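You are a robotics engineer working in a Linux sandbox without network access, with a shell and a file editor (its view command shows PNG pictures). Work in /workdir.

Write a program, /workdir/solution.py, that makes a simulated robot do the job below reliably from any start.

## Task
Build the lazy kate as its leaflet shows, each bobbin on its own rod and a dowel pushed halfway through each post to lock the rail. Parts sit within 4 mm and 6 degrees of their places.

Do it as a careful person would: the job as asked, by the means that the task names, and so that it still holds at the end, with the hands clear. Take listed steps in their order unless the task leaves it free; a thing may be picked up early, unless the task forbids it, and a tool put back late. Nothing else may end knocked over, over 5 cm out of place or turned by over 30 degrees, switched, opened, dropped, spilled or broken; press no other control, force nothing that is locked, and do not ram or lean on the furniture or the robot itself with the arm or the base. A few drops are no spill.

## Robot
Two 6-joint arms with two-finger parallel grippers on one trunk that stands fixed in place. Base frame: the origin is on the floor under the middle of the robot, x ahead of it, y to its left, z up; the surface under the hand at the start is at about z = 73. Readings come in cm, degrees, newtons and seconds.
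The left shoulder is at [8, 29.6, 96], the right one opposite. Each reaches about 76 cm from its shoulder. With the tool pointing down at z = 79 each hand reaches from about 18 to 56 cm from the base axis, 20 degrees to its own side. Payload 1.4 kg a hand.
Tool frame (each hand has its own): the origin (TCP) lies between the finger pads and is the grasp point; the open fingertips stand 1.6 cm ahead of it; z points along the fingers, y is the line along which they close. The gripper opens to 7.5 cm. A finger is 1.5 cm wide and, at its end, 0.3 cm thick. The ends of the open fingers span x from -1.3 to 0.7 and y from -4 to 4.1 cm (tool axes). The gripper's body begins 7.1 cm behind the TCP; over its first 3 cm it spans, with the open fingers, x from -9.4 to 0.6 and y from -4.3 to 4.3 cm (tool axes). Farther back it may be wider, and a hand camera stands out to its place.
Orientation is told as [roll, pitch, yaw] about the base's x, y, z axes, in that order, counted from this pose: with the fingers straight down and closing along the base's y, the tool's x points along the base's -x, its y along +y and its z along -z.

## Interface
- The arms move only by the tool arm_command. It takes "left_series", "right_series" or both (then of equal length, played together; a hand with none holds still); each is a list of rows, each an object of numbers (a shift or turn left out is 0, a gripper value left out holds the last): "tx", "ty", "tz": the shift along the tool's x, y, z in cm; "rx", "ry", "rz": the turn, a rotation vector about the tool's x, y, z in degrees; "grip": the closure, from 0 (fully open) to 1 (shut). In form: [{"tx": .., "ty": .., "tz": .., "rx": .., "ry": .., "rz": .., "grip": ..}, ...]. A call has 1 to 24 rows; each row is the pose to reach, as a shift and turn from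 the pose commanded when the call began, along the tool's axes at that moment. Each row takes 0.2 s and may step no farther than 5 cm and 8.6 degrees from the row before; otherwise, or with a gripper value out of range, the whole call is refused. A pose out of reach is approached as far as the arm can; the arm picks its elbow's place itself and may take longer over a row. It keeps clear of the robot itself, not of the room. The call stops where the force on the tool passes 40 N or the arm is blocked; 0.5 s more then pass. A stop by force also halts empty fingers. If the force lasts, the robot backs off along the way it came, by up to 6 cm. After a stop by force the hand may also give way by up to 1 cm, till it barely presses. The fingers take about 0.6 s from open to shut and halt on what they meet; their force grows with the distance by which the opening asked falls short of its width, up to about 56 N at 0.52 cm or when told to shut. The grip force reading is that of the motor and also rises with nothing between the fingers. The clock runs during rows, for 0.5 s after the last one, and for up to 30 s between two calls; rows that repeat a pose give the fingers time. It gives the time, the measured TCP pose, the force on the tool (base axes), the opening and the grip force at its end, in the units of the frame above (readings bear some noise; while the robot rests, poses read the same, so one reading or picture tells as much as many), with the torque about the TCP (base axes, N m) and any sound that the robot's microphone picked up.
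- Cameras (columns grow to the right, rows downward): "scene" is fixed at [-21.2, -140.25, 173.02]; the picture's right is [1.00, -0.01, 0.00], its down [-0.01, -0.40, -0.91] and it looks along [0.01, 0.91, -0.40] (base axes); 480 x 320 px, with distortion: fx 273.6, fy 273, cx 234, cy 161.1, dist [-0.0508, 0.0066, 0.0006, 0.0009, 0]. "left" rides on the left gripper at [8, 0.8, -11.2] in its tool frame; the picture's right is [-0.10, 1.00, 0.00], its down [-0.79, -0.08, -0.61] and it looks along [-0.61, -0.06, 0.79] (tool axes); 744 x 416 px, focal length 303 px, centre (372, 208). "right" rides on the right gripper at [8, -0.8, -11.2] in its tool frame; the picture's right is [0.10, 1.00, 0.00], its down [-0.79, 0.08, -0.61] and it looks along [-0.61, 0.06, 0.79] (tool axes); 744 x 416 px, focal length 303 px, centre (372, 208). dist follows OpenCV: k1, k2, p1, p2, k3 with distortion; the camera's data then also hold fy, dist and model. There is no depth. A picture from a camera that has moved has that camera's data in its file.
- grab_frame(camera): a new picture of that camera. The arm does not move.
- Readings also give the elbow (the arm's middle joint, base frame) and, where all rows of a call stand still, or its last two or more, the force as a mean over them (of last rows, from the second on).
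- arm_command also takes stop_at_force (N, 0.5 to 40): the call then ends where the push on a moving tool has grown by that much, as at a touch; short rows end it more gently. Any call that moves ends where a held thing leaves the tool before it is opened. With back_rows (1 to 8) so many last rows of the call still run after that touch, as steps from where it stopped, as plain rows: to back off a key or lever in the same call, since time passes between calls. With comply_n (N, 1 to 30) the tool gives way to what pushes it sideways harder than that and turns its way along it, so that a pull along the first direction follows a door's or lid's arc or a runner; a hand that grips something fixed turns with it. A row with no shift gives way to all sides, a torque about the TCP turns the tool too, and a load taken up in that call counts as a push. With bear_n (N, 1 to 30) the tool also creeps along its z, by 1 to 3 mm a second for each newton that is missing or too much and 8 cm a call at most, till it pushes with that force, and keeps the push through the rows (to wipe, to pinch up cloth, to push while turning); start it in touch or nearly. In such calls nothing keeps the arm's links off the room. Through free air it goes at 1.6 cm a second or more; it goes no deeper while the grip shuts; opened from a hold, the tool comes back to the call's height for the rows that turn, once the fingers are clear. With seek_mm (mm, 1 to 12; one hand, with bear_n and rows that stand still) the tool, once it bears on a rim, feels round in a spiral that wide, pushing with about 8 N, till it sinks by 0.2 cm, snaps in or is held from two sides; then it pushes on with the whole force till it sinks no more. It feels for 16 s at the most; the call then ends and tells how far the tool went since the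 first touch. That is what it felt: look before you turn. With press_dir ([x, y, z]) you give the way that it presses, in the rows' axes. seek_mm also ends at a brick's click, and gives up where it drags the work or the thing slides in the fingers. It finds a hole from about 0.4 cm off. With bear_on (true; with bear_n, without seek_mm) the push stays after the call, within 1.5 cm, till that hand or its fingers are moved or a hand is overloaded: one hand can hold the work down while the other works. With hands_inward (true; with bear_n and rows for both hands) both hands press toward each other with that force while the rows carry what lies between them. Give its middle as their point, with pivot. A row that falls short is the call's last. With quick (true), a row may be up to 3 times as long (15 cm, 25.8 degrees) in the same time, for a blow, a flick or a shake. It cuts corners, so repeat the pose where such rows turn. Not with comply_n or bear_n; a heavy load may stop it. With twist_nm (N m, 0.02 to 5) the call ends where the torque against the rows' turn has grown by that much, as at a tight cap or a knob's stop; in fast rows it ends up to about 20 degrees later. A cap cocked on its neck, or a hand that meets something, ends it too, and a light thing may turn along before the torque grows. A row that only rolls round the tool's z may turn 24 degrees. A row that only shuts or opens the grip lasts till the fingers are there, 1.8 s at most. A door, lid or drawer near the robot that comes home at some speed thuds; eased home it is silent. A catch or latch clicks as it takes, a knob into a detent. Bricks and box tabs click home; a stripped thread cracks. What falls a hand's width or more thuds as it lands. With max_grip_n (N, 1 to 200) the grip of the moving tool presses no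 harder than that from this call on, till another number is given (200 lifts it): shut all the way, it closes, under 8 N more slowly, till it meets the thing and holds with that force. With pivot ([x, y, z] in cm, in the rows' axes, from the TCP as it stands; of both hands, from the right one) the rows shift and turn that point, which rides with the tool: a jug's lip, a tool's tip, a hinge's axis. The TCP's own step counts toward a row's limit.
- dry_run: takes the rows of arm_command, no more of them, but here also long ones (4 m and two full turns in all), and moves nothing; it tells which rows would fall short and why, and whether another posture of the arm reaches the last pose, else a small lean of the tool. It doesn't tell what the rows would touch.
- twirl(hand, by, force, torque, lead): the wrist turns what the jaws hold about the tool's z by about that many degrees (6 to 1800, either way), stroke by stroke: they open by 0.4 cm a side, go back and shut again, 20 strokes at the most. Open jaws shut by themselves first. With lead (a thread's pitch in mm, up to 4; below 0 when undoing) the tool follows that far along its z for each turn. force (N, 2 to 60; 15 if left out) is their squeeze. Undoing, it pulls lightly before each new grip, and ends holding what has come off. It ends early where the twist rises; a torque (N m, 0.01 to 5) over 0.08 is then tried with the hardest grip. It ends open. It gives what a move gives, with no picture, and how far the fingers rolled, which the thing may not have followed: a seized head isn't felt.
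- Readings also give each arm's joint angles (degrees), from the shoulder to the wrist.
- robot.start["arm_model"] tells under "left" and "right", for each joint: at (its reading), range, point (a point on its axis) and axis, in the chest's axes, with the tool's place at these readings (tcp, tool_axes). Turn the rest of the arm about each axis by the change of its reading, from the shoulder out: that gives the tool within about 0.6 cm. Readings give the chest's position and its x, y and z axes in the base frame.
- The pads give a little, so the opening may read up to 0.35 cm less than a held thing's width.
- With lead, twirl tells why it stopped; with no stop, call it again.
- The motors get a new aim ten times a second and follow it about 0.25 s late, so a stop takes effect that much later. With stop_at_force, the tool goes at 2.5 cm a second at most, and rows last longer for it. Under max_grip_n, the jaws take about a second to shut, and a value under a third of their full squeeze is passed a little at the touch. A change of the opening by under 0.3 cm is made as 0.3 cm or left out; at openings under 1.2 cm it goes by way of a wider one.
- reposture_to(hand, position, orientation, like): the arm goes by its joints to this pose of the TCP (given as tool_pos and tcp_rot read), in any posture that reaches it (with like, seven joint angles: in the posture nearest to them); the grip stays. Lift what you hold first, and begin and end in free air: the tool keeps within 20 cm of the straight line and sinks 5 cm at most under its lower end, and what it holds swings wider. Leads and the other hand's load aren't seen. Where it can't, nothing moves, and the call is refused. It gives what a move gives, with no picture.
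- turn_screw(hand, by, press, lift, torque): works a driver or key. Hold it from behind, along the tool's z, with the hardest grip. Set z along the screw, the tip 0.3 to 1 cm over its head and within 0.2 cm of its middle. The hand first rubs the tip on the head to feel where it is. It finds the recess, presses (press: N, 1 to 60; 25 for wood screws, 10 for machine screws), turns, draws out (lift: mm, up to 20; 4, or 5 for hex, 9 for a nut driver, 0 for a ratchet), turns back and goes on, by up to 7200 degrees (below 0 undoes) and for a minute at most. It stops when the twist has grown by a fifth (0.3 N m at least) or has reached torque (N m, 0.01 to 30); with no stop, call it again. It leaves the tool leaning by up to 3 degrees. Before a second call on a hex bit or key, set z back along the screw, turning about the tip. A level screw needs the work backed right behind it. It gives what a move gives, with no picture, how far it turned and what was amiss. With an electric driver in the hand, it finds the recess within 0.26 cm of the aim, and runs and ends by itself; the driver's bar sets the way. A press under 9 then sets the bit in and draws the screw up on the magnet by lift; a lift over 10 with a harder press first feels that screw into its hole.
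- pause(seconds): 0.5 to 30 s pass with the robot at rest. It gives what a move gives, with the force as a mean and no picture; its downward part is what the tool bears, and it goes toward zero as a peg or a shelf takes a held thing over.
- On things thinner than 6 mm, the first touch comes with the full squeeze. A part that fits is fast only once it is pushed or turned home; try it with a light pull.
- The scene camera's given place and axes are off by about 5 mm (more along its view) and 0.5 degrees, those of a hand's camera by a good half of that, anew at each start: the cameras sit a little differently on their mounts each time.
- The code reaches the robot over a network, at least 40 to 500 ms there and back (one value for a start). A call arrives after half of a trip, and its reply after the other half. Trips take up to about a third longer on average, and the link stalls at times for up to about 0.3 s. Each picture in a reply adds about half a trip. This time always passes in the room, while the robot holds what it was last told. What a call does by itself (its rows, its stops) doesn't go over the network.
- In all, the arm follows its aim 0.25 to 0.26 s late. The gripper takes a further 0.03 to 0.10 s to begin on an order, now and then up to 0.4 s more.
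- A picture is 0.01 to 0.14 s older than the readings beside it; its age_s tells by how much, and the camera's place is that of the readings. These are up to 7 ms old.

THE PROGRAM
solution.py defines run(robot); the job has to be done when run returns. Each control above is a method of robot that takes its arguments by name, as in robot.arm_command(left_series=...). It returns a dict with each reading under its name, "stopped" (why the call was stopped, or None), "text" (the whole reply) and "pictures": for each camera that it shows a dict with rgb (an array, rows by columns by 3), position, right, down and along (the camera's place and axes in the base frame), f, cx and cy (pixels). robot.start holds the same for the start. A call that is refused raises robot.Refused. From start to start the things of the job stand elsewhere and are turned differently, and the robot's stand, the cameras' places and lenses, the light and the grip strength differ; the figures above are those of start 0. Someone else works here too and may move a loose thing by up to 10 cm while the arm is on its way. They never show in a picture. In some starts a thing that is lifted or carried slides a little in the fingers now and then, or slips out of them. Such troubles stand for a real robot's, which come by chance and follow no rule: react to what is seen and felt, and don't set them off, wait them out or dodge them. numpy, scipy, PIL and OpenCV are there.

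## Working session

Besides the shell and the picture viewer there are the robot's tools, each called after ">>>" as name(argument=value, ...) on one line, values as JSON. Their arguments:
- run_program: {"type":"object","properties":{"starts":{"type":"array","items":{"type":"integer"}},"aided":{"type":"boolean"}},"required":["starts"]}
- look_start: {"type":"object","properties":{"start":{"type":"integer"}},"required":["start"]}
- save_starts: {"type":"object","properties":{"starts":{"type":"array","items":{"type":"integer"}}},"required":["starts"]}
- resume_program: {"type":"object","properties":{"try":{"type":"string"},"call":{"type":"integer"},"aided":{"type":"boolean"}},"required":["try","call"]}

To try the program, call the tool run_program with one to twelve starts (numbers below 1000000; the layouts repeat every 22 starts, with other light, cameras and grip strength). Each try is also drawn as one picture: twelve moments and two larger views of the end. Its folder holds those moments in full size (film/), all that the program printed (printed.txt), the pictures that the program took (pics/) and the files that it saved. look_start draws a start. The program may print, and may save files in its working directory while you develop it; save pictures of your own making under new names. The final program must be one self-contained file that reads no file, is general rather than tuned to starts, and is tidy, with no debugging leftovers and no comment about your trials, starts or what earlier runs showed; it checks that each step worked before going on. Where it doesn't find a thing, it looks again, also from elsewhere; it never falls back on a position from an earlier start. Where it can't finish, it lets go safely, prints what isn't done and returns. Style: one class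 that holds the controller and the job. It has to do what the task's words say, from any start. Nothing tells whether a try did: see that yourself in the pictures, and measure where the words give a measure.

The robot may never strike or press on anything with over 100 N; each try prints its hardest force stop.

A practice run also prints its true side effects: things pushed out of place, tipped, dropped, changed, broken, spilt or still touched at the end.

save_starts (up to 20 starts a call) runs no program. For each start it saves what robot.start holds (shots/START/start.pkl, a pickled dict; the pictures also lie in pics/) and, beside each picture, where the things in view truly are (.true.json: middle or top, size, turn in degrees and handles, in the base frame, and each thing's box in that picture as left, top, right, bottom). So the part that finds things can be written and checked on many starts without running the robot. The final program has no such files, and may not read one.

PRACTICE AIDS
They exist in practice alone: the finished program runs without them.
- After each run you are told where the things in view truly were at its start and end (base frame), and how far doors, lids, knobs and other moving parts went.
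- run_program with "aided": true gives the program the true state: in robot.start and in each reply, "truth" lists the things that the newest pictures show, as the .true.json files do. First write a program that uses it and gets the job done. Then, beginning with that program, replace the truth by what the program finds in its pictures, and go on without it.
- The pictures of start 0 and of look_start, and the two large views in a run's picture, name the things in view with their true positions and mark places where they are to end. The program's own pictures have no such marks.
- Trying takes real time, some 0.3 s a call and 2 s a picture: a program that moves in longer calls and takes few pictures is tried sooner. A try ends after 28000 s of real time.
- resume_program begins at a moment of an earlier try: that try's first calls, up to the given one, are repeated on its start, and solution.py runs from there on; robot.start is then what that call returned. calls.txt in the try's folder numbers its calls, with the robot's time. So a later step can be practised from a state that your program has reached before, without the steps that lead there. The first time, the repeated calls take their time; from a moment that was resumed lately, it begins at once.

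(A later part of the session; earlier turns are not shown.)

```bash
cd /workdir && cat src/c_vision.py
```

```text
# ---------------------------------------------------------------- pictures

def tone(rgb):
    """Log brightness and two log colour ratios: their differences do not depend on light or colour cast."""
    red, green, blue = np.moveaxis(np.log(np.asarray(rgb, np.float32) + 12), -1, 0)
    return np.stack([(red + green + blue) / 6, red - green, (red + green) / 2 - blue], -1)


TONES = {name: tone(rgb) for name, rgb in COLOURS.items()}


def make_view(picture):
    """A camera's picture with its lens and its pose (x right, y down, z along)."""
    rgb = np.asarray(picture['rgb'], np.float32)
    axes = Rotation.from_matrix(np.array([picture['right'], picture['down'], picture['along']]).T).as_matrix()
    return SimpleNamespace(rgb=rgb, tone=tone(cv2.GaussianBlur(rgb, (0, 0), 0.7)), focal=picture['f'],
                           centre=np.array([picture['cx'], picture['cy']]) - 0.5,
                           frame=pose(picture['position'], axes), hidden=np.zeros(rgb.shape[:2], bool))


def project(view, points):
    """Pixels and depths of points."""
    local = (points - view.frame[:3, 3]) @ view.frame[:3, :3]
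    return local[..., :2] / np.maximum(local[..., 2:], 0.1) * view.focal + view.centre, local[..., 2]


def rays_of(view, pixels):
    flat = (np.asarray(pixels, float) - view.centre) / view.focal
    return unit(np.concatenate([flat, np.ones_like(flat[..., :1])], -1)) @ view.frame[:3, :3].T


def in_sight(view, pixels, margin=3):
    """Which pixels lie in the picture and not behind the fingers."""
    height, width = view.hidden.shape
    inside = np.all((pixels > margin) & (pixels < (width - 1 - margin, height - 1 - margin)), -1)
    spots = np.where(inside[..., None], pixels + 0.5, 0).astype(int)
    return inside & ~view.hidden[spots[..., 1], spots[..., 0]]


def cast(bodies, origin, rays):
    """For each ray: the distance to the first solid, that solid's tone, and its label."""
    reach = np.full(len(rays), 1e3)
    tones = np.tile(TONES['room'], (len(rays), 1))
    owner = np.full(len(rays), -1)
    for index, thing in enumerate(bodies):
        for label, solid in enumerate(thing.solids, 100 * index):
            if solid.colour == 'hole':
                continue
            frame = thing.frame @ solid.frame
            offset = frame[:3, 3] - origin
            near = np.flatnonzero(offset @ offset - (rays @ offset) ** 2 < solid.half @ solid.half)
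            if not len(near):
                continue
            start, way = -offset @ frame[:3, :3], rays[near] @ frame[:3, :3] + 1e-9
            low, high = (-solid.half - start) / way, (solid.half - start) / way
            enter, leave = np.minimum(low, high), np.maximum(low, high)
            if solid.kind == 'cylinder':
                a, b = (way[:, :2] ** 2).sum(1), way[:, :2] @ start[:2]
                square = b * b - a * (start[:2] @ start[:2] - solid.half[0] ** 2)
                root = np.sign(square) * np.sqrt(np.abs(square))
                enter[:, :2], leave[:, :2] = ((-b - root) / a)[:, None], ((-b + root) / a)[:, None]
            enter, leave = enter.max(1), leave.min(1)
            hit = (enter < leave) & (enter > 0) & (enter < reach[near])
            reach[near[hit]], tones[near[hit]], owner[near[hit]] = enter[hit], TONES[solid.colour], label
    return reach, tones, owner


def solid_outline(solid, eye, spacing):
    """Points on a solid's edges as seen from eye, with tangents, outward ways and kinds, in its own frame.

    Kinds: 0 a silhouette, 1 a crease between two faces in view, 2 a hole's mouth.
    """
    half, bevel, found = solid.half, solid.bevel, []

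    def add(points, tangents, outward, kind):
        found.append(np.column_stack([points, np.broadcast_to(tangents, points.shape),
                                      np.broadcast_to(outward, points.shape), np.broadcast_to(kind, len(points))]))

    def along(axis, least=2):
        length = max(half[axis] - bevel - 0.6 * spacing, 0.4 * half[axis])
        return np.linspace(-length, length, int(np.clip(2 * length / spacing, least, 70)))[:, None] * np.eye(3)[axis]

    def ring(least):
        count = 2 * int(np.clip(np.pi * half[0] / spacing, least, 30))
        angles = (np.arange(count) + 0.5) * 2 * np.pi / count
        return np.column_stack([np.cos(angles), np.sin(angles), np.zeros(count)])

    if solid.kind == 'bore' and eye[2] > 0.2 * np.linalg.norm(eye):
        radial = ring(8)
        add(radial * half[0], cross(Z, radial), radial, 2)
    elif solid.kind == 'slot' and eye[2] > 0.2 * np.linalg.norm(eye):
        for axis in (0, 1):
            for side in (np.eye(3)[1 - axis], -np.eye(3)[1 - axis]):
                add(along(axis, 4) + side * half, np.eye(3)[axis], side, 2)
    elif solid.kind == 'block':
        for axis in range(3):
            for first in (np.eye(3)[axis - 1], -np.eye(3)[axis - 1]):
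                for second in (np.eye(3)[axis - 2], -np.eye(3)[axis - 2]):
                    corner = (first + second) * (half - bevel)
                    facing = int((eye - corner) @ first > bevel) + int((eye - corner) @ second > bevel)
                    if facing == 1 or (facing == 2 and not bevel):
                        side = unit(cross(np.eye(3)[axis], eye - corner))
                        side *= np.sign(side @ (first + second) + 1e-9)
                        add(along(axis) + corner + bevel * side, np.eye(3)[axis], side, facing - 1)
    elif solid.kind == 'cylinder':
        distance = np.linalg.norm(eye[:2])
        if distance > 1.05 * half[0]:
            toward, sine = np.r_[eye[:2], 0] / distance, half[0] / distance
            for sign in (-1, 1):
                side = sine * toward + sign * np.sqrt(1 - sine ** 2) * cross(Z, toward)
                add(along(2) + half[0] * side, Z, side, 0)
        radial = ring(6)
        for end in (Z, -Z):
            points = radial * (half[0] - bevel) + end * (half[2] - bevel)
            facing = (((eye - points) * radial).sum(1) > bevel).astype(int) + ((eye - points) @ end > bevel)
            side = unit(cross(cross(Z, radial), eye - points))
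            side *= np.sign((side * (radial + end)).sum(1, keepdims=True) + 1e-9)
            keep = (facing == 1) | ((facing == 2) & (bevel == 0))
            add((points + 0.8 * bevel * side)[keep], cross(Z, radial)[keep], side[keep], facing[keep] - 1)
    return np.vstack(found) if found else np.zeros((0, 10))


def outline(view, bodies, scene, spacing=4.0):
    """The edges of some bodies that a view should show within a scene, with the contrast expected across each."""
    eye, rows = view.frame[:3, 3], [np.zeros((0, 15))]
    for thing in bodies:
        index = next(k for k, other in enumerate(scene) if other is thing)
        for label, solid in enumerate(thing.solids, 100 * index):
            frame = thing.frame @ solid.frame
            local = (frame[:3, 3] - eye) @ view.frame[:3, :3]
            if not solid.edges or np.any(np.abs(local[:2]) > local[2] * np.array([1.3, 0.75]) + 1.7 * solid.half.max()):
                continue
            edge = solid_outline(solid, carry(inverse(frame), eye), spacing * np.linalg.norm(local) / view.focal)
            rows.append(np.column_stack([carry(frame, edge[:, :3]), edge[:, 3:6] @ frame[:3, :3].T,
                                         edge[:, 6:9] @ frame[:3, :3].T, edge[:, 9],
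                                         np.tile([*TONES[solid.colour], label, solid.bevel], (len(edge), 1))]))
    rows = np.vstack(rows)
    pixels, depth = project(view, rows[:, :3])
    keep = (depth > 2) & in_sight(view, pixels)
    rows, pixels = rows[keep], pixels[keep]
    points, kind = rows[:, :3], rows[:, 9].astype(int)
    tangent = unit(project(view, points + 0.01 * rows[:, 3:6])[0] - pixels)
    normal = tangent[:, ::-1] * (1, -1)
    normal *= np.sign(((project(view, points + 0.01 * rows[:, 6:9])[0] - pixels) * normal).sum(1, keepdims=True))
    count, distance = len(points), np.linalg.norm(points - eye, axis=1)
    beyond = pixels + (2 + 0.45 * rows[:, 14] * view.focal / distance)[:, None] * normal
    reach, tones, owner = cast(scene, eye, rays_of(view, np.vstack([pixels, beyond, pixels - 2 * normal])))
    reach = np.where(owner.reshape(3, count) == rows[:, 13], distance, reach.reshape(3, count))
    contrast = rows[:, 10:13] - tones[count:2 * count]
    contrast[kind == 2] = (-0.5, 0, 0)
    strength = np.linalg.norm(contrast, axis=1)
    keep = (reach[0] > distance - 0.45) & (reach.min(0) > distance - 1.0)
    keep &= (kind == 1) | (strength > 0.12)
    contrast[kind == 1] = (1, 0, 0)
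    return SimpleNamespace(points=points[keep], normal=normal[keep], kind=kind[keep], contrast=unit(contrast[keep]),
                           strength=np.where(kind == 1, 0.25, strength)[keep])


def sample(image, pixels):
    """The image at fractional pixels, given as rows by columns by 2."""
    return cv2.remap(image, pixels.astype(np.float32), None, cv2.INTER_LINEAR, borderMode=cv2.BORDER_REPLICATE)


def edge_scores(edges, steps):
    """How well steps in tone (edges by places by 3) match the contrast expected at each edge, from 0 to 1."""
    match = np.einsum('nsc,nc->ns', steps, edges.contrast)
    match = np.where(edges.kind[:, None] == 1, np.abs(match), np.maximum(match, 0))
    return match / (match + 0.25 * edges.strength[:, None] + 0.04)


def find_edges(view, edges, width):
    """Searches across each expected edge. Gives the pixel found and how sure it is."""
    pixels = project(view, edges.points)[0]
    offsets = np.arange(-width - 3, width + 3.1, 0.5)
    line = pixels[:, None] + offsets[:, None] * edges.normal[:, None]
    aside = edges.normal[:, None, ::-1] * (0.7, -0.7)
    tones = sample(view.tone, line)
    colours = (sample(view.rgb, line + aside) + sample(view.rgb, line - aside) + sample(view.rgb, line)) / 3
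    scores = edge_scores(edges, tones[:, 4:-8] - tones[:, 8:-4])
    peak = np.pad((scores[:, 1:-1] >= scores[:, :-2]) & (scores[:, 1:-1] > scores[:, 2:]), ((0, 0), (1, 1)))
    best = np.argmax(scores * peak * np.exp(-0.5 * (offsets[6:-6] / (1.3 * width)) ** 2), 1)
    rows = np.arange(len(best))
    window = colours[rows[:, None], best[:, None] + np.arange(1, 12)]
    step = window[:, :2].mean(1) - window[:, -2:].mean(1)
    slope = np.einsum('nsc,nc->ns', window[:, :-2] - window[:, 2:], step)
    slope = np.maximum(slope - 0.3 * slope.max(1, keepdims=True), 0) + 1e-6
    offset = offsets[best + 6] + slope @ np.linspace(-2, 2, 9) / slope.sum(1)
    found = pixels + offset[:, None] * edges.normal
    return found, (scores * peak)[rows, best] * in_sight(view, found)


def edge_slopes(view, edges, points, centre):
    """How far each edge moves across itself, in pixels, for each part of a twist of its body about a point."""
    local = (points - view.frame[:3, 3]) @ view.frame[:3, :3]
    inward = -(edges.normal * local[:, :2]).sum(1) / local[:, 2]
    slope = (np.column_stack([edges.normal, inward]) * view.focal / local[:, 2:]) @ view.frame[:3, :3].T
    return np.hstack([slope, np.radians(cross(points - centre, slope))])


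def thinned(edges, count):
    pick = np.linspace(0, len(edges.points) - 1, min(len(edges.points), count)).astype(int)
    return SimpleNamespace(**{name: values[pick] for name, values in vars(edges).items()})


def edge_support(view, edges, spots, stride):
    """How well a view supports each of many placings of some edges (edges by placings by 2)."""
    across = stride * edges.normal[:, None]
    scores = edge_scores(edges, sample(view.tone, spots - across) - sample(view.tone, spots + across))
    return np.where(edges.kind == 1, 0.3, 1.0) @ np.where(in_sight(view, spots), scores, 0.3)


def best_shift(view, edges, width):
    """The shift in pixels, up to a width, at which the expected edges match the picture best."""
    edges, stride = thinned(edges, 260), 1.5 if width < 12 else 2.5
    steps = np.arange(-(width // stride), width // stride + 1) * stride
    shifts = np.stack(np.meshgrid(steps, steps), -1).reshape(-1, 2)
    support = edge_support(view, edges, project(view, edges.points)[0][:, None] + shifts, stride)
    return shifts[np.argmax(support / len(edges.points) - 0.035 * ((shifts / width) ** 2).sum(1))]


def fit_twist(sightings, centre, offset, spread, width):
    """The twist about a point that lays edges onto what views show, held to a prior.

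    sightings: pairs of a view and edges. The prior puts the twist at -offset, with the covariance spread.
    Gives the twist, its covariance and, for each sighting, which edges were found where they should be.
    """
    found = [find_edges(view, edges, width) for view, edges in sightings]
    prior = np.linalg.inv(spread)
    twist, agree, information = np.zeros(6), [], prior
    for scale in np.geomspace(max(0.7 * width, 1.0), max(0.2 * width, 0.7), 5):
        information, pull, agree = prior.copy(), -prior @ (twist + offset), []
        motion = twisted(np.eye(4), twist, centre)
        for (view, edges), (pixels, sure) in zip(sightings, found):
            points = carry(motion, edges.points)
            miss = ((pixels - project(view, points)[0]) * edges.normal).sum(1)
            weight = np.clip((sure - 0.2) / 0.35, 0, 1) * np.array([1.0, 0.3, 1.5])[edges.kind]
            weight = weight / (1 + (miss / scale) ** 2) ** 2 / scale ** 2
            slopes = edge_slopes(view, edges, points, centre)
            information += slopes.T @ (slopes * weight[:, None])
            pull += slopes.T @ (weight * miss)
            agree.append((np.abs(miss) < 1.2) & (sure > 0.3))
        twist = twist + np.linalg.solve(information, pull)
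    return twist, np.linalg.inv(information), agree


def spread_of(shift, angle):
    """Covariance of a twist from its deviations."""
    return np.diag(np.r_[np.broadcast_to(shift, 3), np.broadcast_to(angle, 3)] ** 2.0)


def wobble(lever, shift, angle):
    """Covariance of the twist about a point when a body moves and turns about a pivot; lever leads from it there."""
    transfer = np.eye(6)
    transfer[:3, 3:] = np.radians(cross(np.eye(3), np.asarray(lever, float))).T
    return transfer @ spread_of(shift, angle) @ transfer.T


def share_found(sightings, agree):
    """The share of outline points that were found, creases left out, and how many were looked for."""
    flags = np.concatenate([ok[edges.kind != 1] for (_, edges), ok in zip(sightings, agree)] + [np.zeros(0, bool)])
    return (flags.mean() if len(flags) else 0.0), len(flags)


def fit_camera(view, bodies, scene, spread, search):
    """Corrects a view's pose by the edges of bodies whose places are known. search is in pixels."""
    guess = view.frame
    result = SimpleNamespace(share=0.0, count=0, spread=spread)
    edges = outline(view, bodies, scene)
    if len(edges.points) < 20:
        return result
    right, down = best_shift(view, edges, search) / view.focal
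    view.frame = view.frame @ pose(axes=turn(np.degrees([down, -right, 0]) * 0.85))
    for width in [w for w in (14, 9) if w < search] + [6, 4, 2.5, 2]:
        edges = outline(view, bodies, scene)
        if len(edges.points) < 20:
            break
        centre = view.frame[:3, 3]
        twist, result.spread, agree = fit_twist([(view, edges)], centre, -twist_between(guess, view.frame, centre),
                                                spread, width)
        view.frame = inverse(twisted(np.eye(4), twist, centre)) @ view.frame
        result.share, result.count = share_found([(view, edges)], agree)
    return result


def fit_body(views, thing, scene, frame, guess, spread):
    """Fits a body's pose to its edges in some views, beginning at a frame. spread, about its middle, holds it to a guess."""
    moved = body(thing.name, thing.solids, frame)
    scene = without(scene, [thing]) + [moved]
    result = SimpleNamespace(share=0.0, count=0, spread=spread, frame=frame)
    for width in (7, 4.5, 3, 2, 2):
        sightings = [(view, outline(view, [moved], scene, 3.0)) for view in views]
        sightings = [(view, edges) for view, edges in sightings if len(edges.points) > 3]
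        if not sightings:
            break
        centre = carry(moved.frame, thing.middle)
        offset = twist_between(guess, moved.frame, carry(guess, thing.middle))
        twist, result.spread, agree = fit_twist(sightings, centre, offset, spread, width)
        result.frame = moved.frame = twisted(moved.frame, twist, centre)
        result.share, result.count = share_found(sightings, agree)
    return result


def scan_body(views, thing, scene, centre, spread):
    """Tries many twists about a point, drawn from a spread. Gives the body's pose after the best, if it is clearly better."""
    scene = without(scene, [thing]) + [thing]
    sightings = [(view, thinned(outline(view, [thing], scene, 3.0), 130)) for view in views]
    sightings = [(view, edges) for view, edges in sightings if len(edges.points) > 3]
    if not sightings:
        return None
    random, best = np.random.default_rng(0), np.zeros(6)
    for scale, stride, count in ((1.5, 2.5, 4000), (0.3, 1.5, 600)):
        twists = best + random.multivariate_normal(np.zeros(6), spread, count) * random.uniform(0, scale, (count, 1))
        twists[:2] = np.zeros(6), best
        turns, total = Rotation.from_rotvec(twists[:, 3:], degrees=True).as_matrix(), 0
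        for view, edges in sightings:
            points = (turns @ (edges.points - centre).T).transpose(2, 0, 1) + centre + twists[:, :3]
            total = total + edge_support(view, edges, project(view, points)[0], stride)
        winner = np.argmax(total)
        best = twists[winner]
    return twisted(thing.frame, best, centre) if total[winner] > 1.06 * total[0] + 1 else None
```

```bash
cd /workdir && for s in 1 15 8 4; do echo == $s; grep -nE "STEP|PLAN|TROUBLE|CONFIRM|SLID|GRIP" runs/023_start$s/notes.txt | awk '/STEP (yellow)/{f=1} f' | cut -c1-220 | uniq -f1 | head -30; done
```

```text
== 1
600:[255] STEP yellow bobbin ck_255.pkl t=383.6 cpu=35
611:[260] PLAN yellow bobbin right 9.8 grip [0.   0.   9.75] toolz [ 0.71  0.1  -0.7 ] drop 0.1 stop None
628:[269] PLAN yellow bobbin right 4.7 grip [0.21 0.08 9.81] toolz [ 0.69  0.13 -0.71] drop 0.1 stop None
670:[288] CONFIRM yellow bobbin True height=-0.03 aside=0.07 angle=0.10 est [ 1.27 -0.03  7.86] true [1.3 0.  7.9] tilt 0 axial 0.01
671:[288] STEP blue bobbin ck_288.pkl t=438.2 cpu=40
681:[292] PLAN blue bobbin right 9.1 grip [0.   0.   9.75] toolz [ 0.49  0.29 -0.82] drop 0.1 stop None
696:[301] PLAN blue bobbin right 4.3 grip [0.14 0.13 9.58] toolz [ 0.48  0.31 -0.82] drop 0.1 stop None
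736:[319] CONFIRM blue bobbin True height=-0.03 aside=0.13 angle=0.37 est [ 1.29 -7.13  7.87] true [ 1.3 -7.   7.9] tilt 0 axial 0.01
737:[319] STEP red bobbin ck_319.pkl t=486.3 cpu=45
742:[321] PLAN red bobbin right 8.4 grip [0.   0.   9.75] toolz [ 0.15 -0.68 -0.71] drop 0.5 stop None
758:[331] PLAN red bobbin right 4.4 grip [ 0.02 -0.06  9.78] toolz [ 0.18 -0.7  -0.69] drop 0.5 stop None
801:[351] CONFIRM red bobbin True height=-0.04 aside=0.08 angle=0.42 est [1.17 6.9  7.87] true [1.2 7.  7.9] tilt 0 axial 0.01
802:[351] STEP rail ck_351.pkl t=539.6 cpu=50
830:[360] PLAN rail left 7.7 grip [-0.   -0.65  1.73] toolz [-0.09 -0.51 -0.85] drop 0.0 stop None
835:[362] PLAN rail right 7.5 grip [0.   4.21 1.31] toolz [ 0.14  0.67 -0.73] drop 0.0 stop None
852:[372] PLAN rail right 4.3 grip [0.   4.01 1.39] toolz [ 0.12  0.67 -0.73] drop 0.0 stop None
943:[409] CONFIRM rail False height=4.04 aside=2.12 angle=5.02 est [ 3.22  0.75 18.24] true [12.  -7.2  0.6] tilt 180 axial 0.07
975:[419] TROUBLE no hand can get at the rail
== 15
658:[281] STEP yellow bobbin ck_281.pkl t=392.4 cpu=40
668:[285] PLAN yellow bobbin right 10.0 grip [0.   0.   9.75] toolz [ 0.55  0.12 -0.82] drop 0.1 stop None
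701:[296] PLAN yellow bobbin right 9.5 grip [0.   0.   9.75] toolz [ 0.35  0.46 -0.81] drop 0.1 stop None
719:[304] PLAN yellow bobbin right 4.9 grip [0.12 0.11 9.61] toolz [ 0.38  0.42 -0.82] drop 0.1 stop None
761:[323] CONFIRM yellow bobbin True height=-0.04 aside=0.17 angle=0.19 est [ 1.36 -0.11  7.84] true [ 1.3 -0.1  7.9] tilt 0 axial 0.01
762:[323] STEP blue bobbin ck_323.pkl t=453.7 cpu=48
767:[325] PLAN blue bobbin right 9.2 grip [0.   0.   9.75] toolz [ 0.58 -0.01 -0.82] drop 0.1 stop None
784:[334] PLAN blue bobbin right 4.2 grip [ 0.16 -0.    9.79] toolz [ 0.58 -0.02 -0.81] drop 0.1 stop None
824:[352] CONFIRM blue bobbin True height=-0.03 aside=0.12 angle=0.05 est [ 1.29 -7.13  7.85] true [ 1.3 -7.   7.9] tilt 0 axial 0.01
825:[352] STEP red bobbin ck_352.pkl t=494.7 cpu=53
835:[356] PLAN red bobbin right 9.8 grip [0.   0.   9.75] toolz [ 0.72  0.01 -0.7 ] drop 0.1 stop None
851:[366] PLAN red bobbin right 4.7 grip [ 0.2  -0.01  9.89] toolz [ 0.71 -0.02 -0.71] drop 0.1 stop None
893:[385] CONFIRM red bobbin True height=-0.03 aside=0.06 angle=0.78 est [1.24 6.93 7.85] true [1.3 6.9 7.9] tilt 0 axial 0.01
894:[385] STEP rail ck_385.pkl t=544.3 cpu=57
918:[393] TROUBLE no hand can get at the rail
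== 8
691:[291] STEP yellow bobbin ck_291.pkl t=434.4 cpu=42
701:[295] PLAN yellow bobbin right 9.6 grip [0.   0.   9.75] toolz [ 0.49  0.3  -0.82] drop 0.1 stop None
721:[305] PLAN yellow bobbin right 4.8 grip [0.09 0.1  9.15] toolz [ 0.47  0.31 -0.83] drop 0.1 stop None
771:[327] CONFIRM yellow bobbin True height=-0.03 aside=0.05 angle=0.11 est [ 1.25 -0.03  7.86] true [1.3 0.  7.9] tilt 0 axial 0.01
772:[327] STEP blue bobbin ck_327.pkl t=491.2 cpu=47
777:[329] PLAN blue bobbin right 9.0 grip [0.   0.   9.75] toolz [ 0.57 -0.01 -0.82] drop 0.1 stop None
796:[338] PLAN blue bobbin right 4.0 grip [ 0.27 -0.01  9.88] toolz [ 0.58 -0.02 -0.82] drop 1.0 stop None
836:[356] CONFIRM blue bobbin True height=-0.07 aside=0.12 angle=0.14 est [ 1.21 -7.14  7.85] true [ 1.3 -7.1  7.9] tilt 0 axial 0.01
837:[356] STEP red bobbin ck_356.pkl t=535.1 cpu=51
847:[360] TROUBLE no hand can get at the red bobbin
== 4
611:[266] STEP yellow bobbin ck_266.pkl t=403.0 cpu=41
616:[268] PLAN yellow bobbin right 9.9 grip [0.   0.   9.75] toolz [ 0.71 -0.   -0.71] drop 0.1 stop None
623:[271] TROUBLE the right arm did not arrive: None
```

```bash
cd /workdir && sed -n 852,975p runs/023_start1/notes.txt | grep -vE "anchor" | cut -c1-230
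```

```text
[372] PLAN rail right 4.3 grip [0.   4.01 1.39] toolz [ 0.12  0.67 -0.73] drop 0.0 stop None
[372] route right 0 0.0 3
[373] t=578.9 right n=15  tool=[ 1.26 -3.9  21.14] F=[-0.4, -0.3, 0.5] gap=2.93 
[373] route left 0 0.0 2
[374] t=582.2 left n=13  tool=[-18.49  -4.53  25.84] F=[-0.1, 0.9, -0.1] gap=4.77 
[375] t=584.7 right n=9 {'stop_at_force': 15} tool=[ 1.13 -4.09 20.1 ] F=[2.1, 1.2, -0.2] gap=2.93 
[377] held own rail False 0.39 257 [ 0.02  0.07 -0.04  0.   -0.48 -0.23]
[377] held witness rail True 0.59 146 [ 0.09 -0.15 -0.01 -0.3   0.68 -1.18]
[377] steady post 0.64 94 [ 0.   -0.04  0.01  0.01  0.01 -0.1 ]
[377] steady post 0.9 90 [ 0.02 -0.01  0.01  0.03 -0.    0.04]
[377] OFF height=5.10 aside=0.14 angle=0.92 est [ 1.08 -0.12 19.31] true [ 1.  -7.  19.4] tilt 0 | host est [  1.23 -12.84   8.7 ] true [  1.2 -12.8   8.8] tilt 0 doubt [-0.04  0.01  0.  ]
[378] t=588.5 right n=9 {'stop_at_force': 15} tool=[ 1.27 -4.02 19.05] F=[0.6, -0.1, 0.9] gap=2.93 
[380] held own rail False 0.38 257 [-0.01  0.13 -0.04  0.11 -1.07  0.1 ]
[380] held witness rail True 0.56 210 [ 0.14  0.09 -0.04 -0.65 -0.62 -2.29]
[380] steady post 0.57 94 [ 0.01 -0.   -0.01  0.01  0.02 -0.02]
[380] steady post 0.93 87 [ 0.01  0.   -0.    0.02 -0.01  0.04]
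[380] OFF height=4.07 aside=0.06 angle=0.16 est [ 1.19  0.02 18.28] true [ 1.1 -6.9 18.3] tilt 1 | host est [  1.23 -12.84   8.69] true [  1.2 -12.8   8.8] tilt 0 doubt [-0.04  0.01  0.  ]
[380] ERR [ 0.06  0.02 -0.  ]
[381] t=593.5 right n=14 {'stop_at_force': 12} tool=[ 1.32 -3.89 17.64] F=[2.0, 0.2, 5.3] gap=2.93 
[383] held own rail False 0.18 232 [ 0.03 -0.09  0.3   0.66 -1.29 -0.59]
[383] held witness rail True 0.54 214 [ 0.02 -0.01 -0.26 -4.89 -0.12  0.64]
[383] sight post True 0.69 89 [ 0.19 -0.05  0.    0.12  1.34 -0.77] 
[383] sight post True 0.98 80 [ 0.07 -0.03  0.02  0.11  0.05  0.52] 
[383] OFF height=2.44 aside=0.23 angle=4.51 est [ 1.24  0.09 16.65] true [ 1.3 -6.8 17.2] tilt 5 | host est [  1.39 -12.85   8.7 ] true [  1.3 -12.8   8.8] tilt 0 doubt [-0.16  0.03  0.  ]
[384] t=596.7 right n=11 {'stop_at_force': 12} tool=[ 1.25 -3.67 17.86] F=[-3.7, -1.6, 0.6] gap=2.93 STOP stopped in row 4 (right hand): the force on the tool changed by as much as was asked; the commanded pose now lies on the row
[386] held own rail False 0.28 236 [ 0.02 -0.05 -0.14 -0.4   0.72  0.21]
[386] held witness rail True 0.57 214 [ 0.26  0.01 -0.1  -1.32  0.03 -3.01]
[386] sight post True 0.69 89 [ 0.17  0.04 -0.   -0.35  1.17 -1.15] 
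[386] sight post True 0.96 70 [ 0.3   0.11  0.   -1.    2.05  0.47] 
[386] OFF height=2.79 aside=0.41 angle=3.18 est [ 1.26  0.3  16.99] true [ 1.2 -6.6 17.3] tilt 3 | host est [  1.37 -12.76   8.7 ] true [  1.2 -12.7   8.8] tilt 1 doubt [-0.15 -0.09  0.  ]
[387] t=600.2 right n=6 {'bear_n': 13} tool=[ 1.67 -3.48 17.85] F=[-3.4, -0.5, 13.4] gap=2.93 
[389] held own rail False 0.29 240 [-0.09 -0.19 -0.02 -0.32  1.81  0.93]
[389] held witness rail True 0.57 223 [ 0.16  0.01  0.09 -0.54 -0.67 -1.62]
[389] sight post True 0.75 89 [-0.15  0.22 -0.02 -1.79 -1.13 -2.12] scan
[389] sight post True 0.9 84 [ 0.03 -0.05 -0.01  0.3  -0.43  0.4 ] 
[389] OFF height=3.02 aside=0.81 angle=3.00 est [ 1.75  0.57 17.21] true [ 1.6 -6.3 17.5] tilt 3 | host est [  1.05 -12.58   8.68] true [  1.4 -12.6   8.8] tilt 2 doubt [-0.14 -0.09  0.  ]
[390] t=604.2 right n=23 {'stop_at_force': 12} tool=[ 2.09 -3.47 18.24] F=[-1.7, -0.4, 6.3] gap=2.93 STOP stopped in row 8 (right hand): the force on the tool changed by as much as was asked; the commanded pose now lies on the row
[392] held own rail True 0.64 115 [-0.14 -0.2  -0.1  -0.88  0.88  1.03]
[392] held witness rail True 0.54 224 [ 0.01  0.04 -0.01  0.88 -0.26 -0.08]
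[392] sight post True 0.72 90 [-0.06  0.19 -0.01 -1.52 -0.54 -2.16] 
[392] sight post True 0.92 84 [ 0.07 -0.03 -0.    0.19 -0.11  0.51] 
[392] OFF height=3.23 aside=0.96 angle=2.98 est [ 2.08  0.46 17.42] true [ 2.  -6.5 17.6] tilt 4 | host est [  1.14 -12.61   8.69] true [  1.6 -12.6   8.9] tilt 3 doubt [-0.15 -0.09  0.  ]
[393] t=607.8 right n=6 {'bear_n': 27} tool=[ 2.47 -3.39 17.92] F=[-3.4, -2.7, 25.7] gap=2.93 
[395] held own rail True 0.62 115 [-0.   -0.04 -0.04 -0.29 -0.6   0.01]
[395] held witness rail True 0.53 216 [ 0.24  0.02  0.55  1.15 -0.82 -0.03]
[395] sight post True 0.69 102 [ 0.14  0.21 -0.01 -1.7   0.85 -2.29] scan
[395] sight post True 0.91 86 [ 0.28  0.1  -0.   -0.92  1.74  0.43] 
[395] OFF height=3.46 aside=1.13 angle=4.40 est [ 2.71  0.56 17.65] true [ 2.6 -6.4 17.8] tilt 6 | host est [  1.34 -12.59   8.69] true [  1.8 -12.6   8.9] tilt 5 doubt [-0.17 -0.1   0.  ]
[396] t=612.2 right n=23 {'stop_at_force': 12} tool=[ 3.17 -3.12 18.89] F=[-2.5, -1.7, 14.6] gap=2.93 STOP stopped in row 11 (right hand): the force on the tool changed by as much as was asked; the commanded pose now lies on the r
[398] held own rail True 0.6 116 [-0.02 -0.06 -0.02 -0.42 -0.13 -0.24]
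[398] held witness rail True 0.55 223 [-0.03  0.   -0.1   0.7   0.15 -0.11]
[398] sight post True 0.8 93 [ 0.24  0.32 -0.   -2.72  1.6  -2.39] scan
[398] sight post True 0.88 89 [ 0.26  0.09 -0.01 -0.79  1.54  0.44] 
[398] OFF height=4.05 aside=1.57 angle=5.00 est [ 3.22  0.75 18.24] true [ 3.  -6.2 18. ] tilt 6 | host est [  1.44 -12.48   8.7 ] true [  1.9 -12.5   8.9] tilt 6 doubt [-0.15 -0.09  0.  ]
[399] t=614.9 right n=1 {'max_grip_n': 200} tool=[ 2.85 -3.3  17.6 ] F=[3.2, 0.9, 0.1] gap=3.72 
[400] t=617.2 right n=8  tool=[ 2.51 -7.37 20.2 ] F=[0.2, 1.2, -2.0] gap=3.72 
[402] seated rail [(0.13, 455, 4.11), (0.24, 272, -0.86), (0.16, 331, 0.1)]
[402] route left 0 0.0 2
[403] t=620.9 left n=8  tool=[-5.86  3.44 28.82] F=[-2.6, 2.4, -3.2] gap=4.77 
[404] seated rail [(0.2, 221, 3.19), (0.38, 118, -1.9), (0.11, 197, 0.39)]
[404] route left 0 0.0 2
[405] t=623.5 left n=6  tool=[-7.05  7.03 26.08] F=[0.8, -2.5, 0.7] gap=4.77 
[406] seated rail [(0.18, 200, 5.04), (0.31, 116, -1.94), (0.22, 229, 1.92)]
[407] seated rail [(0.1, 253, 3.95), (0.25, 119, -0.91), (0.18, 222, 1.22)]
[407] route left 0 0.0 2
[408] t=627.6 left n=10  tool=[-0.6  17.8  28.43] F=[-3.7, -1.3, -2.2] gap=4.77 
[409] seated rail [(0.18, 179, 1.52), (0.14, 162, 0.14), (0.26, 188, 1.53)]
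[409] sight post True 0.69 16 [ 0.04  0.03 -0.   -0.2   0.21  0.34] scan
[409] sight post True 0.89 19 [ 0.03 -0.07  0.    0.49  0.15  0.24] scan
[409] CONFIRM rail False height=4.04 aside=2.12 angle=5.02 est [ 3.22  0.75 18.24] true [12.  -7.2  0.6] tilt 180 axial 0.07
[409] route left 0 0.0 2
[410] t=630.6 left n=7  tool=[ 6.19 22.6  14.33] F=[1.2, 0.2, 2.1] gap=4.77 
[411] detect rail 0.0 0 -0.0 [ 3.22  0.75 18.24] [0. 0. 0.]
[411] detect rail 0.71 153 4.1 [ 10.53 -11.6    1.36] [-0.29 -8.05  3.81]
[411] route right 0 0.0 3
[412] t=636.6 right n=24  tool=[ -0.74 -22.19  21.52] F=[1.6, 0.3, 0.7] gap=3.72 
[413] t=637.4 right n=1  tool=[ -0.88 -22.25  21.35] F=[-5.6, -1.5, -1.6] gap=3.72 
[414] detect rail 0.73 187 13.8 [11.48 -7.79  1.22] [-1.41 -7.19 -1.03]
[414] detect rail 1.0 186 55.8 [11.93 -7.27  0.55] [ -2.54 -12.17   2.75]
[414] detect rail 0.99 187 72.7 [12.01 -7.25  0.43] [-0.36 -0.67  2.94]
[414] detect rail 0.87 172 42.6 [12.02 -7.26  0.4 ] [0.35 2.8  3.1 ]
[414] detect rail 1.0 186 55.7 [11.93 -7.27  0.55] [ -2.53 -12.19   2.75]
[414] detect rail 0.99 187 72.6 [12.01 -7.25  0.43] [-0.36 -0.68  2.94]
[414] detect rail 0.86 147 32.4 [11.94 -7.26  0.49] [0.09 3.61 2.77]
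[414] detect rail 0.0 0 -5.5 [ 29.38 -16.49   1.29] [ 3.64 -0.04  4.94]
[415] detect rail 1.0 166 64.7 [12.02 -7.67  0.48] [-0.29 -1.07 -0.35]
[415] detect rail 0.71 155 5.2 [ 10.45 -11.4    1.45] [-0.73 -7.81  3.27]
[417] sight post True 0.72 159 [ 0.01  0.06 -0.02 -0.07 -0.34  0.6 ] scan
[417] sight post True 0.83 139 [ 0.01 -0.06  0.02  0.09 -0.07  0.21] 
[417] SURVEY 2 [-0.01  0.16  0.  ] est [  1.21 -12.74   8.68] true [  1.3 -12.8   8.8] tilt 0
[417] route right 0 0.0 2
[418] t=642.2 right n=7  tool=[ -7.87 -10.24  26.05] F=[2.5, 1.3, 0.4] gap=3.72 
[419] sight post True 0.74 276 [-0.    0.05  0.01 -0.06 -0.39  0.45] 
[419] sight post True 0.83 216 [ 0.01 -0.04  0.02 -0.04 -0.13  0.15] 
[419] SURVEY 3 [0.01 0.02 0.  ] est [  1.2  -12.75   8.71] true [  1.3 -12.8   8.8] tilt 0
[419] TROUBLE no hand can get at the rail
```

```bash
cd /workdir && grep -n "rail" runs/023_start1/notes.txt | awk -F: '$1<853' | cut -c1-200 | (head -30; echo ...; tail -16); echo; grep -n "rail" runs/023_start15/notes.txt | awk -F: '$1<920' | cut -c1-200 | (head -20; echo ...; tail -14)
```

```text
28:[8] detect rail 0.0 0 -0.0 [-14.    0.    1.4] [0. 0. 0.]
29:[8] detect rail 0.71 34 3.6 [-11.91  -0.21   0.97] [ 0.   -0.   -0.55]
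30:[8] detect rail 1.0 32 6.7 [-11.22   2.96   1.03] [ 0.17  4.07 -0.64]
31:[8] detect rail 0.62 37 0.8 [-11.53   1.29   0.6 ] [ 0.   -0.   -0.55]
32:[8] detect rail 0.73 37 3.1 [-13.46  -8.6    0.93] [-1.1   0.17  9.26]
33:[8] detect rail 0.74 35 4.9 [-13.08  -7.02   0.61] [-0.06  0.04  9.42]
34:[8] detect rail 0.77 35 2.0 [-13.14  -7.31   0.98] [0.39 2.61 9.4 ]
35:[8] detect rail 0.0 0 -0.0 [41.16 -1.1   0.07] [0. 0. 0.]
65:[16] detect rail 0.99 243 75.9 [-11.32   3.02   1.05] [ 0.81 12.82 -0.37]
66:[16] detect rail 0.99 243 75.9 [-11.32   3.02   1.05] [ 0.74 12.83 -1.  ]
67:[16] detect rail 0.99 243 73.9 [-11.32   3.02   1.05] [ -4.11 -13.57  -0.62]
68:[16] detect rail 0.99 243 92.4 [-11.32   3.02   1.05] [-1.75 -0.67 -0.81]
69:[16] detect rail 0.99 243 92.4 [-11.32   3.02   1.05] [-1.81 -0.52  9.18]
70:[16] detect rail 0.99 243 75.9 [-11.32   3.02   1.05] [ 1.85 12.72  8.95]
71:[16] detect rail 0.99 243 73.9 [-11.32   3.02   1.05] [ -5.28 -13.2    9.33]
115:[27] sight rail None 0.0 0 [ 0.    0.    0.45 -1.75 -0.65 -0.  ] 
119:[29] sight rail None 0.0 0 [ 0.    0.    0.45 -1.75 -0.65 -0.  ] 
419:[170] sight rail True 0.98 96 [ 0.11  0.01  0.35 -1.49 -0.36  0.23] 
423:[172] sight rail True 1.0 107 [ 0.05 -0.    0.36 -1.44 -0.2   0.12] 
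802:[351] STEP rail ck_351.pkl t=539.6 cpu=50
830:[360] PLAN rail left 7.7 grip [-0.   -0.65  1.73] toolz [-0.09 -0.51 -0.85] drop 0.0 stop None
834:[362] sight rail True 0.69 184 [ 1.95  0.4   0.38 -1.99 -0.24  0.02] scan
835:[362] PLAN rail right 7.5 grip [0.   4.21 1.31] toolz [ 0.14  0.67 -0.73] drop 0.0 stop None
842:[366] sight rail True 0.57 232 [ 1.91  0.22  0.34 -2.13  0.88  0.04] scan
845:[368] sight rail True 0.58 241 [ 1.91  0.21  0.33 -2.04  0.84 -0.01] 
851:[372] held own rail False 0.35 220 [ 0.07  0.07 -0.06 -0.04 -0.4  -0.28]
852:[372] PLAN rail right 4.3 grip [0.   4.01 1.39] toolz [ 0.12  0.67 -0.73] drop 0.0 stop None
...

28:[8] detect rail 0.0 0 -0.0 [-14.    0.    1.4] [0. 0. 0.]
29:[8] detect rail 0.23 30 -11.7 [ 23.44 -12.94   0.96] [  0.47  -0.04 -22.  ]
30:[8] detect rail 0.2 59 -24.7 [ 23.67 -14.83   0.55] [ 0.85 -0.21 -9.83]
31:[8] detect rail 0.3 53 -19.1 [ 25.28 -15.51   0.91] [  1.98  -0.94 -14.79]
32:[8] detect rail 0.16 57 -26.2 [ 23.51 -14.43   0.91] [0.64 0.07 2.35]
33:[8] detect rail 0.18 44 -18.8 [ 26.44 -12.68   0.61] [ 0.06  0.25 -1.97]
34:[8] detect rail 0.23 44 -16.8 [ 25.54 -12.77   0.96] [0.08 0.26 0.41]
35:[8] detect rail 0.19 31 -14.5 [ 22.85 -12.26   0.93] [  1.19  -0.35 -17.73]
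72:[18] detect rail 0.56 226 -11.8 [-17.1   -1.23   1.26] [-0.43  1.41 -1.13]
96:[24] detect rail 0.23 84 -35.5 [-15.93  -1.7    1.5 ] [2.75 0.28 6.19]
97:[24] detect rail 0.74 62 5.4 [-17.33  -6.1    0.34] [-0.48 -2.2  -1.91]
98:[24] detect rail 0.7 86 6.2 [-17.53 -11.28   1.15] [-1.44  0.27 -1.84]
99:[24] detect rail 0.59 81 -2.1 [-17.42 -11.14   1.08] [-1.01 -0.1  -1.74]
100:[24] detect rail 0.57 89 -3.6 [-17.35  -8.96   1.02] [ 0.77 -0.24  8.68]
101:[24] detect rail 0.56 77 -6.3 [-17.28  -9.3    0.71] [2.02 0.32 9.01]
102:[24] detect rail 0.71 86 7.1 [-17.52 -11.46   1.1 ] [-1.53  0.29  8.12]
106:[26] detect rail 0.61 231 -6.4 [-17.25 -11.12   0.83] [ 0.65 -6.5   0.76]
107:[26] detect rail 0.99 238 82.0 [-17.18  -4.18   1.05] [ 0.24 -6.78 -1.33]
108:[26] detect rail 0.65 238 9.8 [-17.07  -4.23   0.96] [ 0.69 -1.44 -1.14]
109:[26] detect rail 0.69 239 5.1 [-17.27  -4.18   1.07] [  0.15 -11.65  -1.35]
...
```

```bash
cd /workdir && sed -n 611,660p runs/023_start4/notes.txt | cut -c1-260; cat runs/023_start4/printed.txt | tail -5; cat show.py
```

```text
[266] STEP yellow bobbin ck_266.pkl t=403.0 cpu=41
[267] anchor left 0.99 209 [ 0.05 -0.02 -0.02  0.05  0.08  0.03]
[268] anchor right 0.98 93 [-0.02  0.01 -0.03  0.03 -0.01 -0.03]
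[268] sight rod True 0.61 186 [ 0.19  0.07  0.   -0.95  1.63  0.02] 
[268] SURVEY 2 [-0.01  0.01  0.  ] est [1.39 0.07 8.  ] true [1.4 0.1 8. ] tilt 2
[268] PLAN yellow bobbin right 9.9 grip [0.   0.   9.75] toolz [ 0.71 -0.   -0.71] drop 0.1 stop None
[268] route right 0 0.0 2
[269] t=408.4 right n=16  tool=[ -4.48 -40.23  13.4 ] F=[1.9, 0.0, -0.5] gap=7.49 
[270] anchor right 0.88 32 [-0.01  0.06 -0.15 -0.12  0.19 -0.  ]
[270] sight yellow bobbin False 0.14 174 [ 0.9  -0.14  0.01  1.07  0.75 -0.08] scan
[270] route right 0 0.0 3
[271] t=410.7 right n=11  tool=[-12.48 -38.34  19.22] F=[1.4, -0.9, 1.8] gap=7.49 right hand out of reach, approached as far as the arm can: row 6 (row 6: the arm would meet the robot's body; short by 1.1 cm and 2.0 degrees)
[271] TROUBLE the right arm did not arrive: None
[271] route right 0 0.0 2
[272] t=411.6 right n=6  tool=[-12.48 -38.34  19.22] F=[1.0, 0.1, 0.0] gap=7.49 right hand out of reach, approached as far as the arm can: row 1 (row 1: the arm would meet the robot's body; short by 1.7 cm and 3.0 degrees)
[272] TROUBLE the right arm did not arrive: None
[272] route right 0 0.0 2
[273] t=412.5 right n=6  tool=[-12.48 -38.34  19.21] F=[0.7, 0.3, 1.3] gap=7.49 right hand out of reach, approached as far as the arm can: row 1 (row 1: the arm would meet the robot's body; short by 1.8 cm and 3.0 degrees)
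[273] TROUBLE the right arm did not arrive: None
[273] route right 0 0.0 2
[274] t=413.5 right n=6  tool=[-12.49 -38.34  19.21] F=[1.6, -0.1, 0.8] gap=7.49 right hand out of reach, approached as far as the arm can: row 1 (row 1: the arm would meet the robot's body; short by 1.8 cm and 3.0 degrees)
[274] TROUBLE the right arm did not arrive: None
[274] route right 0 0.0 2
[275] t=414.4 right n=6  tool=[-12.49 -38.34  19.21] F=[0.8, -0.7, 0.4] gap=7.49 right hand out of reach, approached as far as the arm can: row 1 (row 1: the arm would meet the robot's body; short by 1.7 cm and 3.0 degrees)
[275] TROUBLE the right arm did not arrive: None
[275] route right 0 0.0 2
[276] t=415.3 right n=6  tool=[-12.5  -38.34  19.2 ] F=[0.8, -0.7, 0.4] gap=7.49 right hand out of reach, approached as far as the arm can: row 1 (row 1: the arm would meet the robot's body; short by 1.9 cm and 3.0 degrees)
[276] TROUBLE the right arm did not arrive: None
[276] route right 0 0.0 2
[277] t=416.2 right n=6  tool=[-12.59 -38.32  19.21] F=[1.4, -0.9, 1.1] gap=7.49 right hand out of reach, approached as far as the arm can: row 1 (row 1: the arm would meet the robot's body; short by 1.6 cm and 3.0 degrees)
[277] TROUBLE the right arm did not arrive: None
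[277] route right 0 0.0 2
[278] t=417.1 right n=6  tool=[-12.59 -38.32  19.21] F=[1.1, -0.3, 0.5] gap=7.49 right hand out of reach, approached as far as the arm can: row 1 (row 1: the arm would meet the robot's body; short by 1.8 cm and 3.0 degrees)
[278] TROUBLE the right arm did not arrive: None
[278] route right 0 0.0 2
[279] t=418.1 right n=6  tool=[-12.6  -38.32  19.2 ] F=[1.4, -1.3, 0.9] gap=7.49 right hand out of reach, approached as far as the arm can: row 1 (row 1: the arm would meet the robot's body; short by 1.8 cm and 3.0 degrees)
[279] TROUBLE the right arm did not arrive: None
[279] route right 0 0.0 2
[280] t=419.0 right n=6  tool=[-12.6  -38.32  19.2 ] F=[1.6, 0.2, 0.9] gap=7.49 right hand out of reach, approached as far as the arm can: row 1 (row 1: the arm would meet the robot's body; short by 1.8 cm and 3.0 degrees)
[280] TROUBLE the right arm did not arrive: None
[280] route right 0 0.0 2
[281] t=419.9 right n=6  tool=[-12.6  -38.32  19.19] F=[1.7, -1.0, 0.3] gap=7.49 right hand out of reach, approached as far as the arm can: row 1 (row 1: the arm would meet the robot's body; short by 1.8 cm and 3.0 degrees)
[281] TROUBLE the right arm did not arrive: None
[281] route right 0 0.0 2
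[282] t=420.8 right n=6  tool=[-12.61 -38.32  19.19] F=[1.4, 0.3, 0.1] gap=7.49 right hand out of reach, approached as far as the arm can: row 1 (row 1: the arm would meet the robot's body; short by 1.7 cm and 3.0 degrees)
[282] TROUBLE the right arm did not arrive: None
[282] route right 0 0.0 2
[283] t=421.8 right n=6  tool=[-12.61 -38.32  19.19] F=[0.9, -0.6, 0.9] gap=7.49 right hand out of reach, approached as far as the arm can: row 1 (row 1: the arm would meet the robot's body; short by 1.8 cm and 3.0 degrees)
[283] TROUBLE the right arm did not arrive: None
[283] route right 0 0.0 2
Stopped because the right arm did not arrive: None. Not fitted: yellow bobbin, blue bobbin, red bobbin, rail, dowel, dowel, peg, guide
calls 286 real 344 cpu 43
# show.py RUN partindex(,more) halfsize scale zoffset n n n ...
exec(open('/workdir/offlib.py').read())
d,S,P=run_views(sys.argv[1]); k=load_ck(d); ims=[]
idx=list(map(int,sys.argv[2].split(','))); h=float(sys.argv[3]); sc=float(sys.argv[4]); dz=float(sys.argv[5])
for n in map(int,sys.argv[6:]):
    v,s=get_view(S,P,n); nxt=next((t for t in S if t['n']>n+ (1 if any(u['n']==n+1 for u in S) else 0)),s)
    set_state(k,s.get('after',s))
    ps=[k.parts[i] for i in idx]
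    for p in ps: p.found=True
    c=project(v,carry(ps[0].frame,dz*Z))[0]; c=np.clip(c,h,(744-h,416-h))
    ims.append(draw(v,ps,k.scene,(c[0]-h,c[1]-h,c[0]+h,c[1]+h),sc))
sheet(ims,'v/m.png',4 if h*sc<205 else 3 if h*sc<270 else 2)
```

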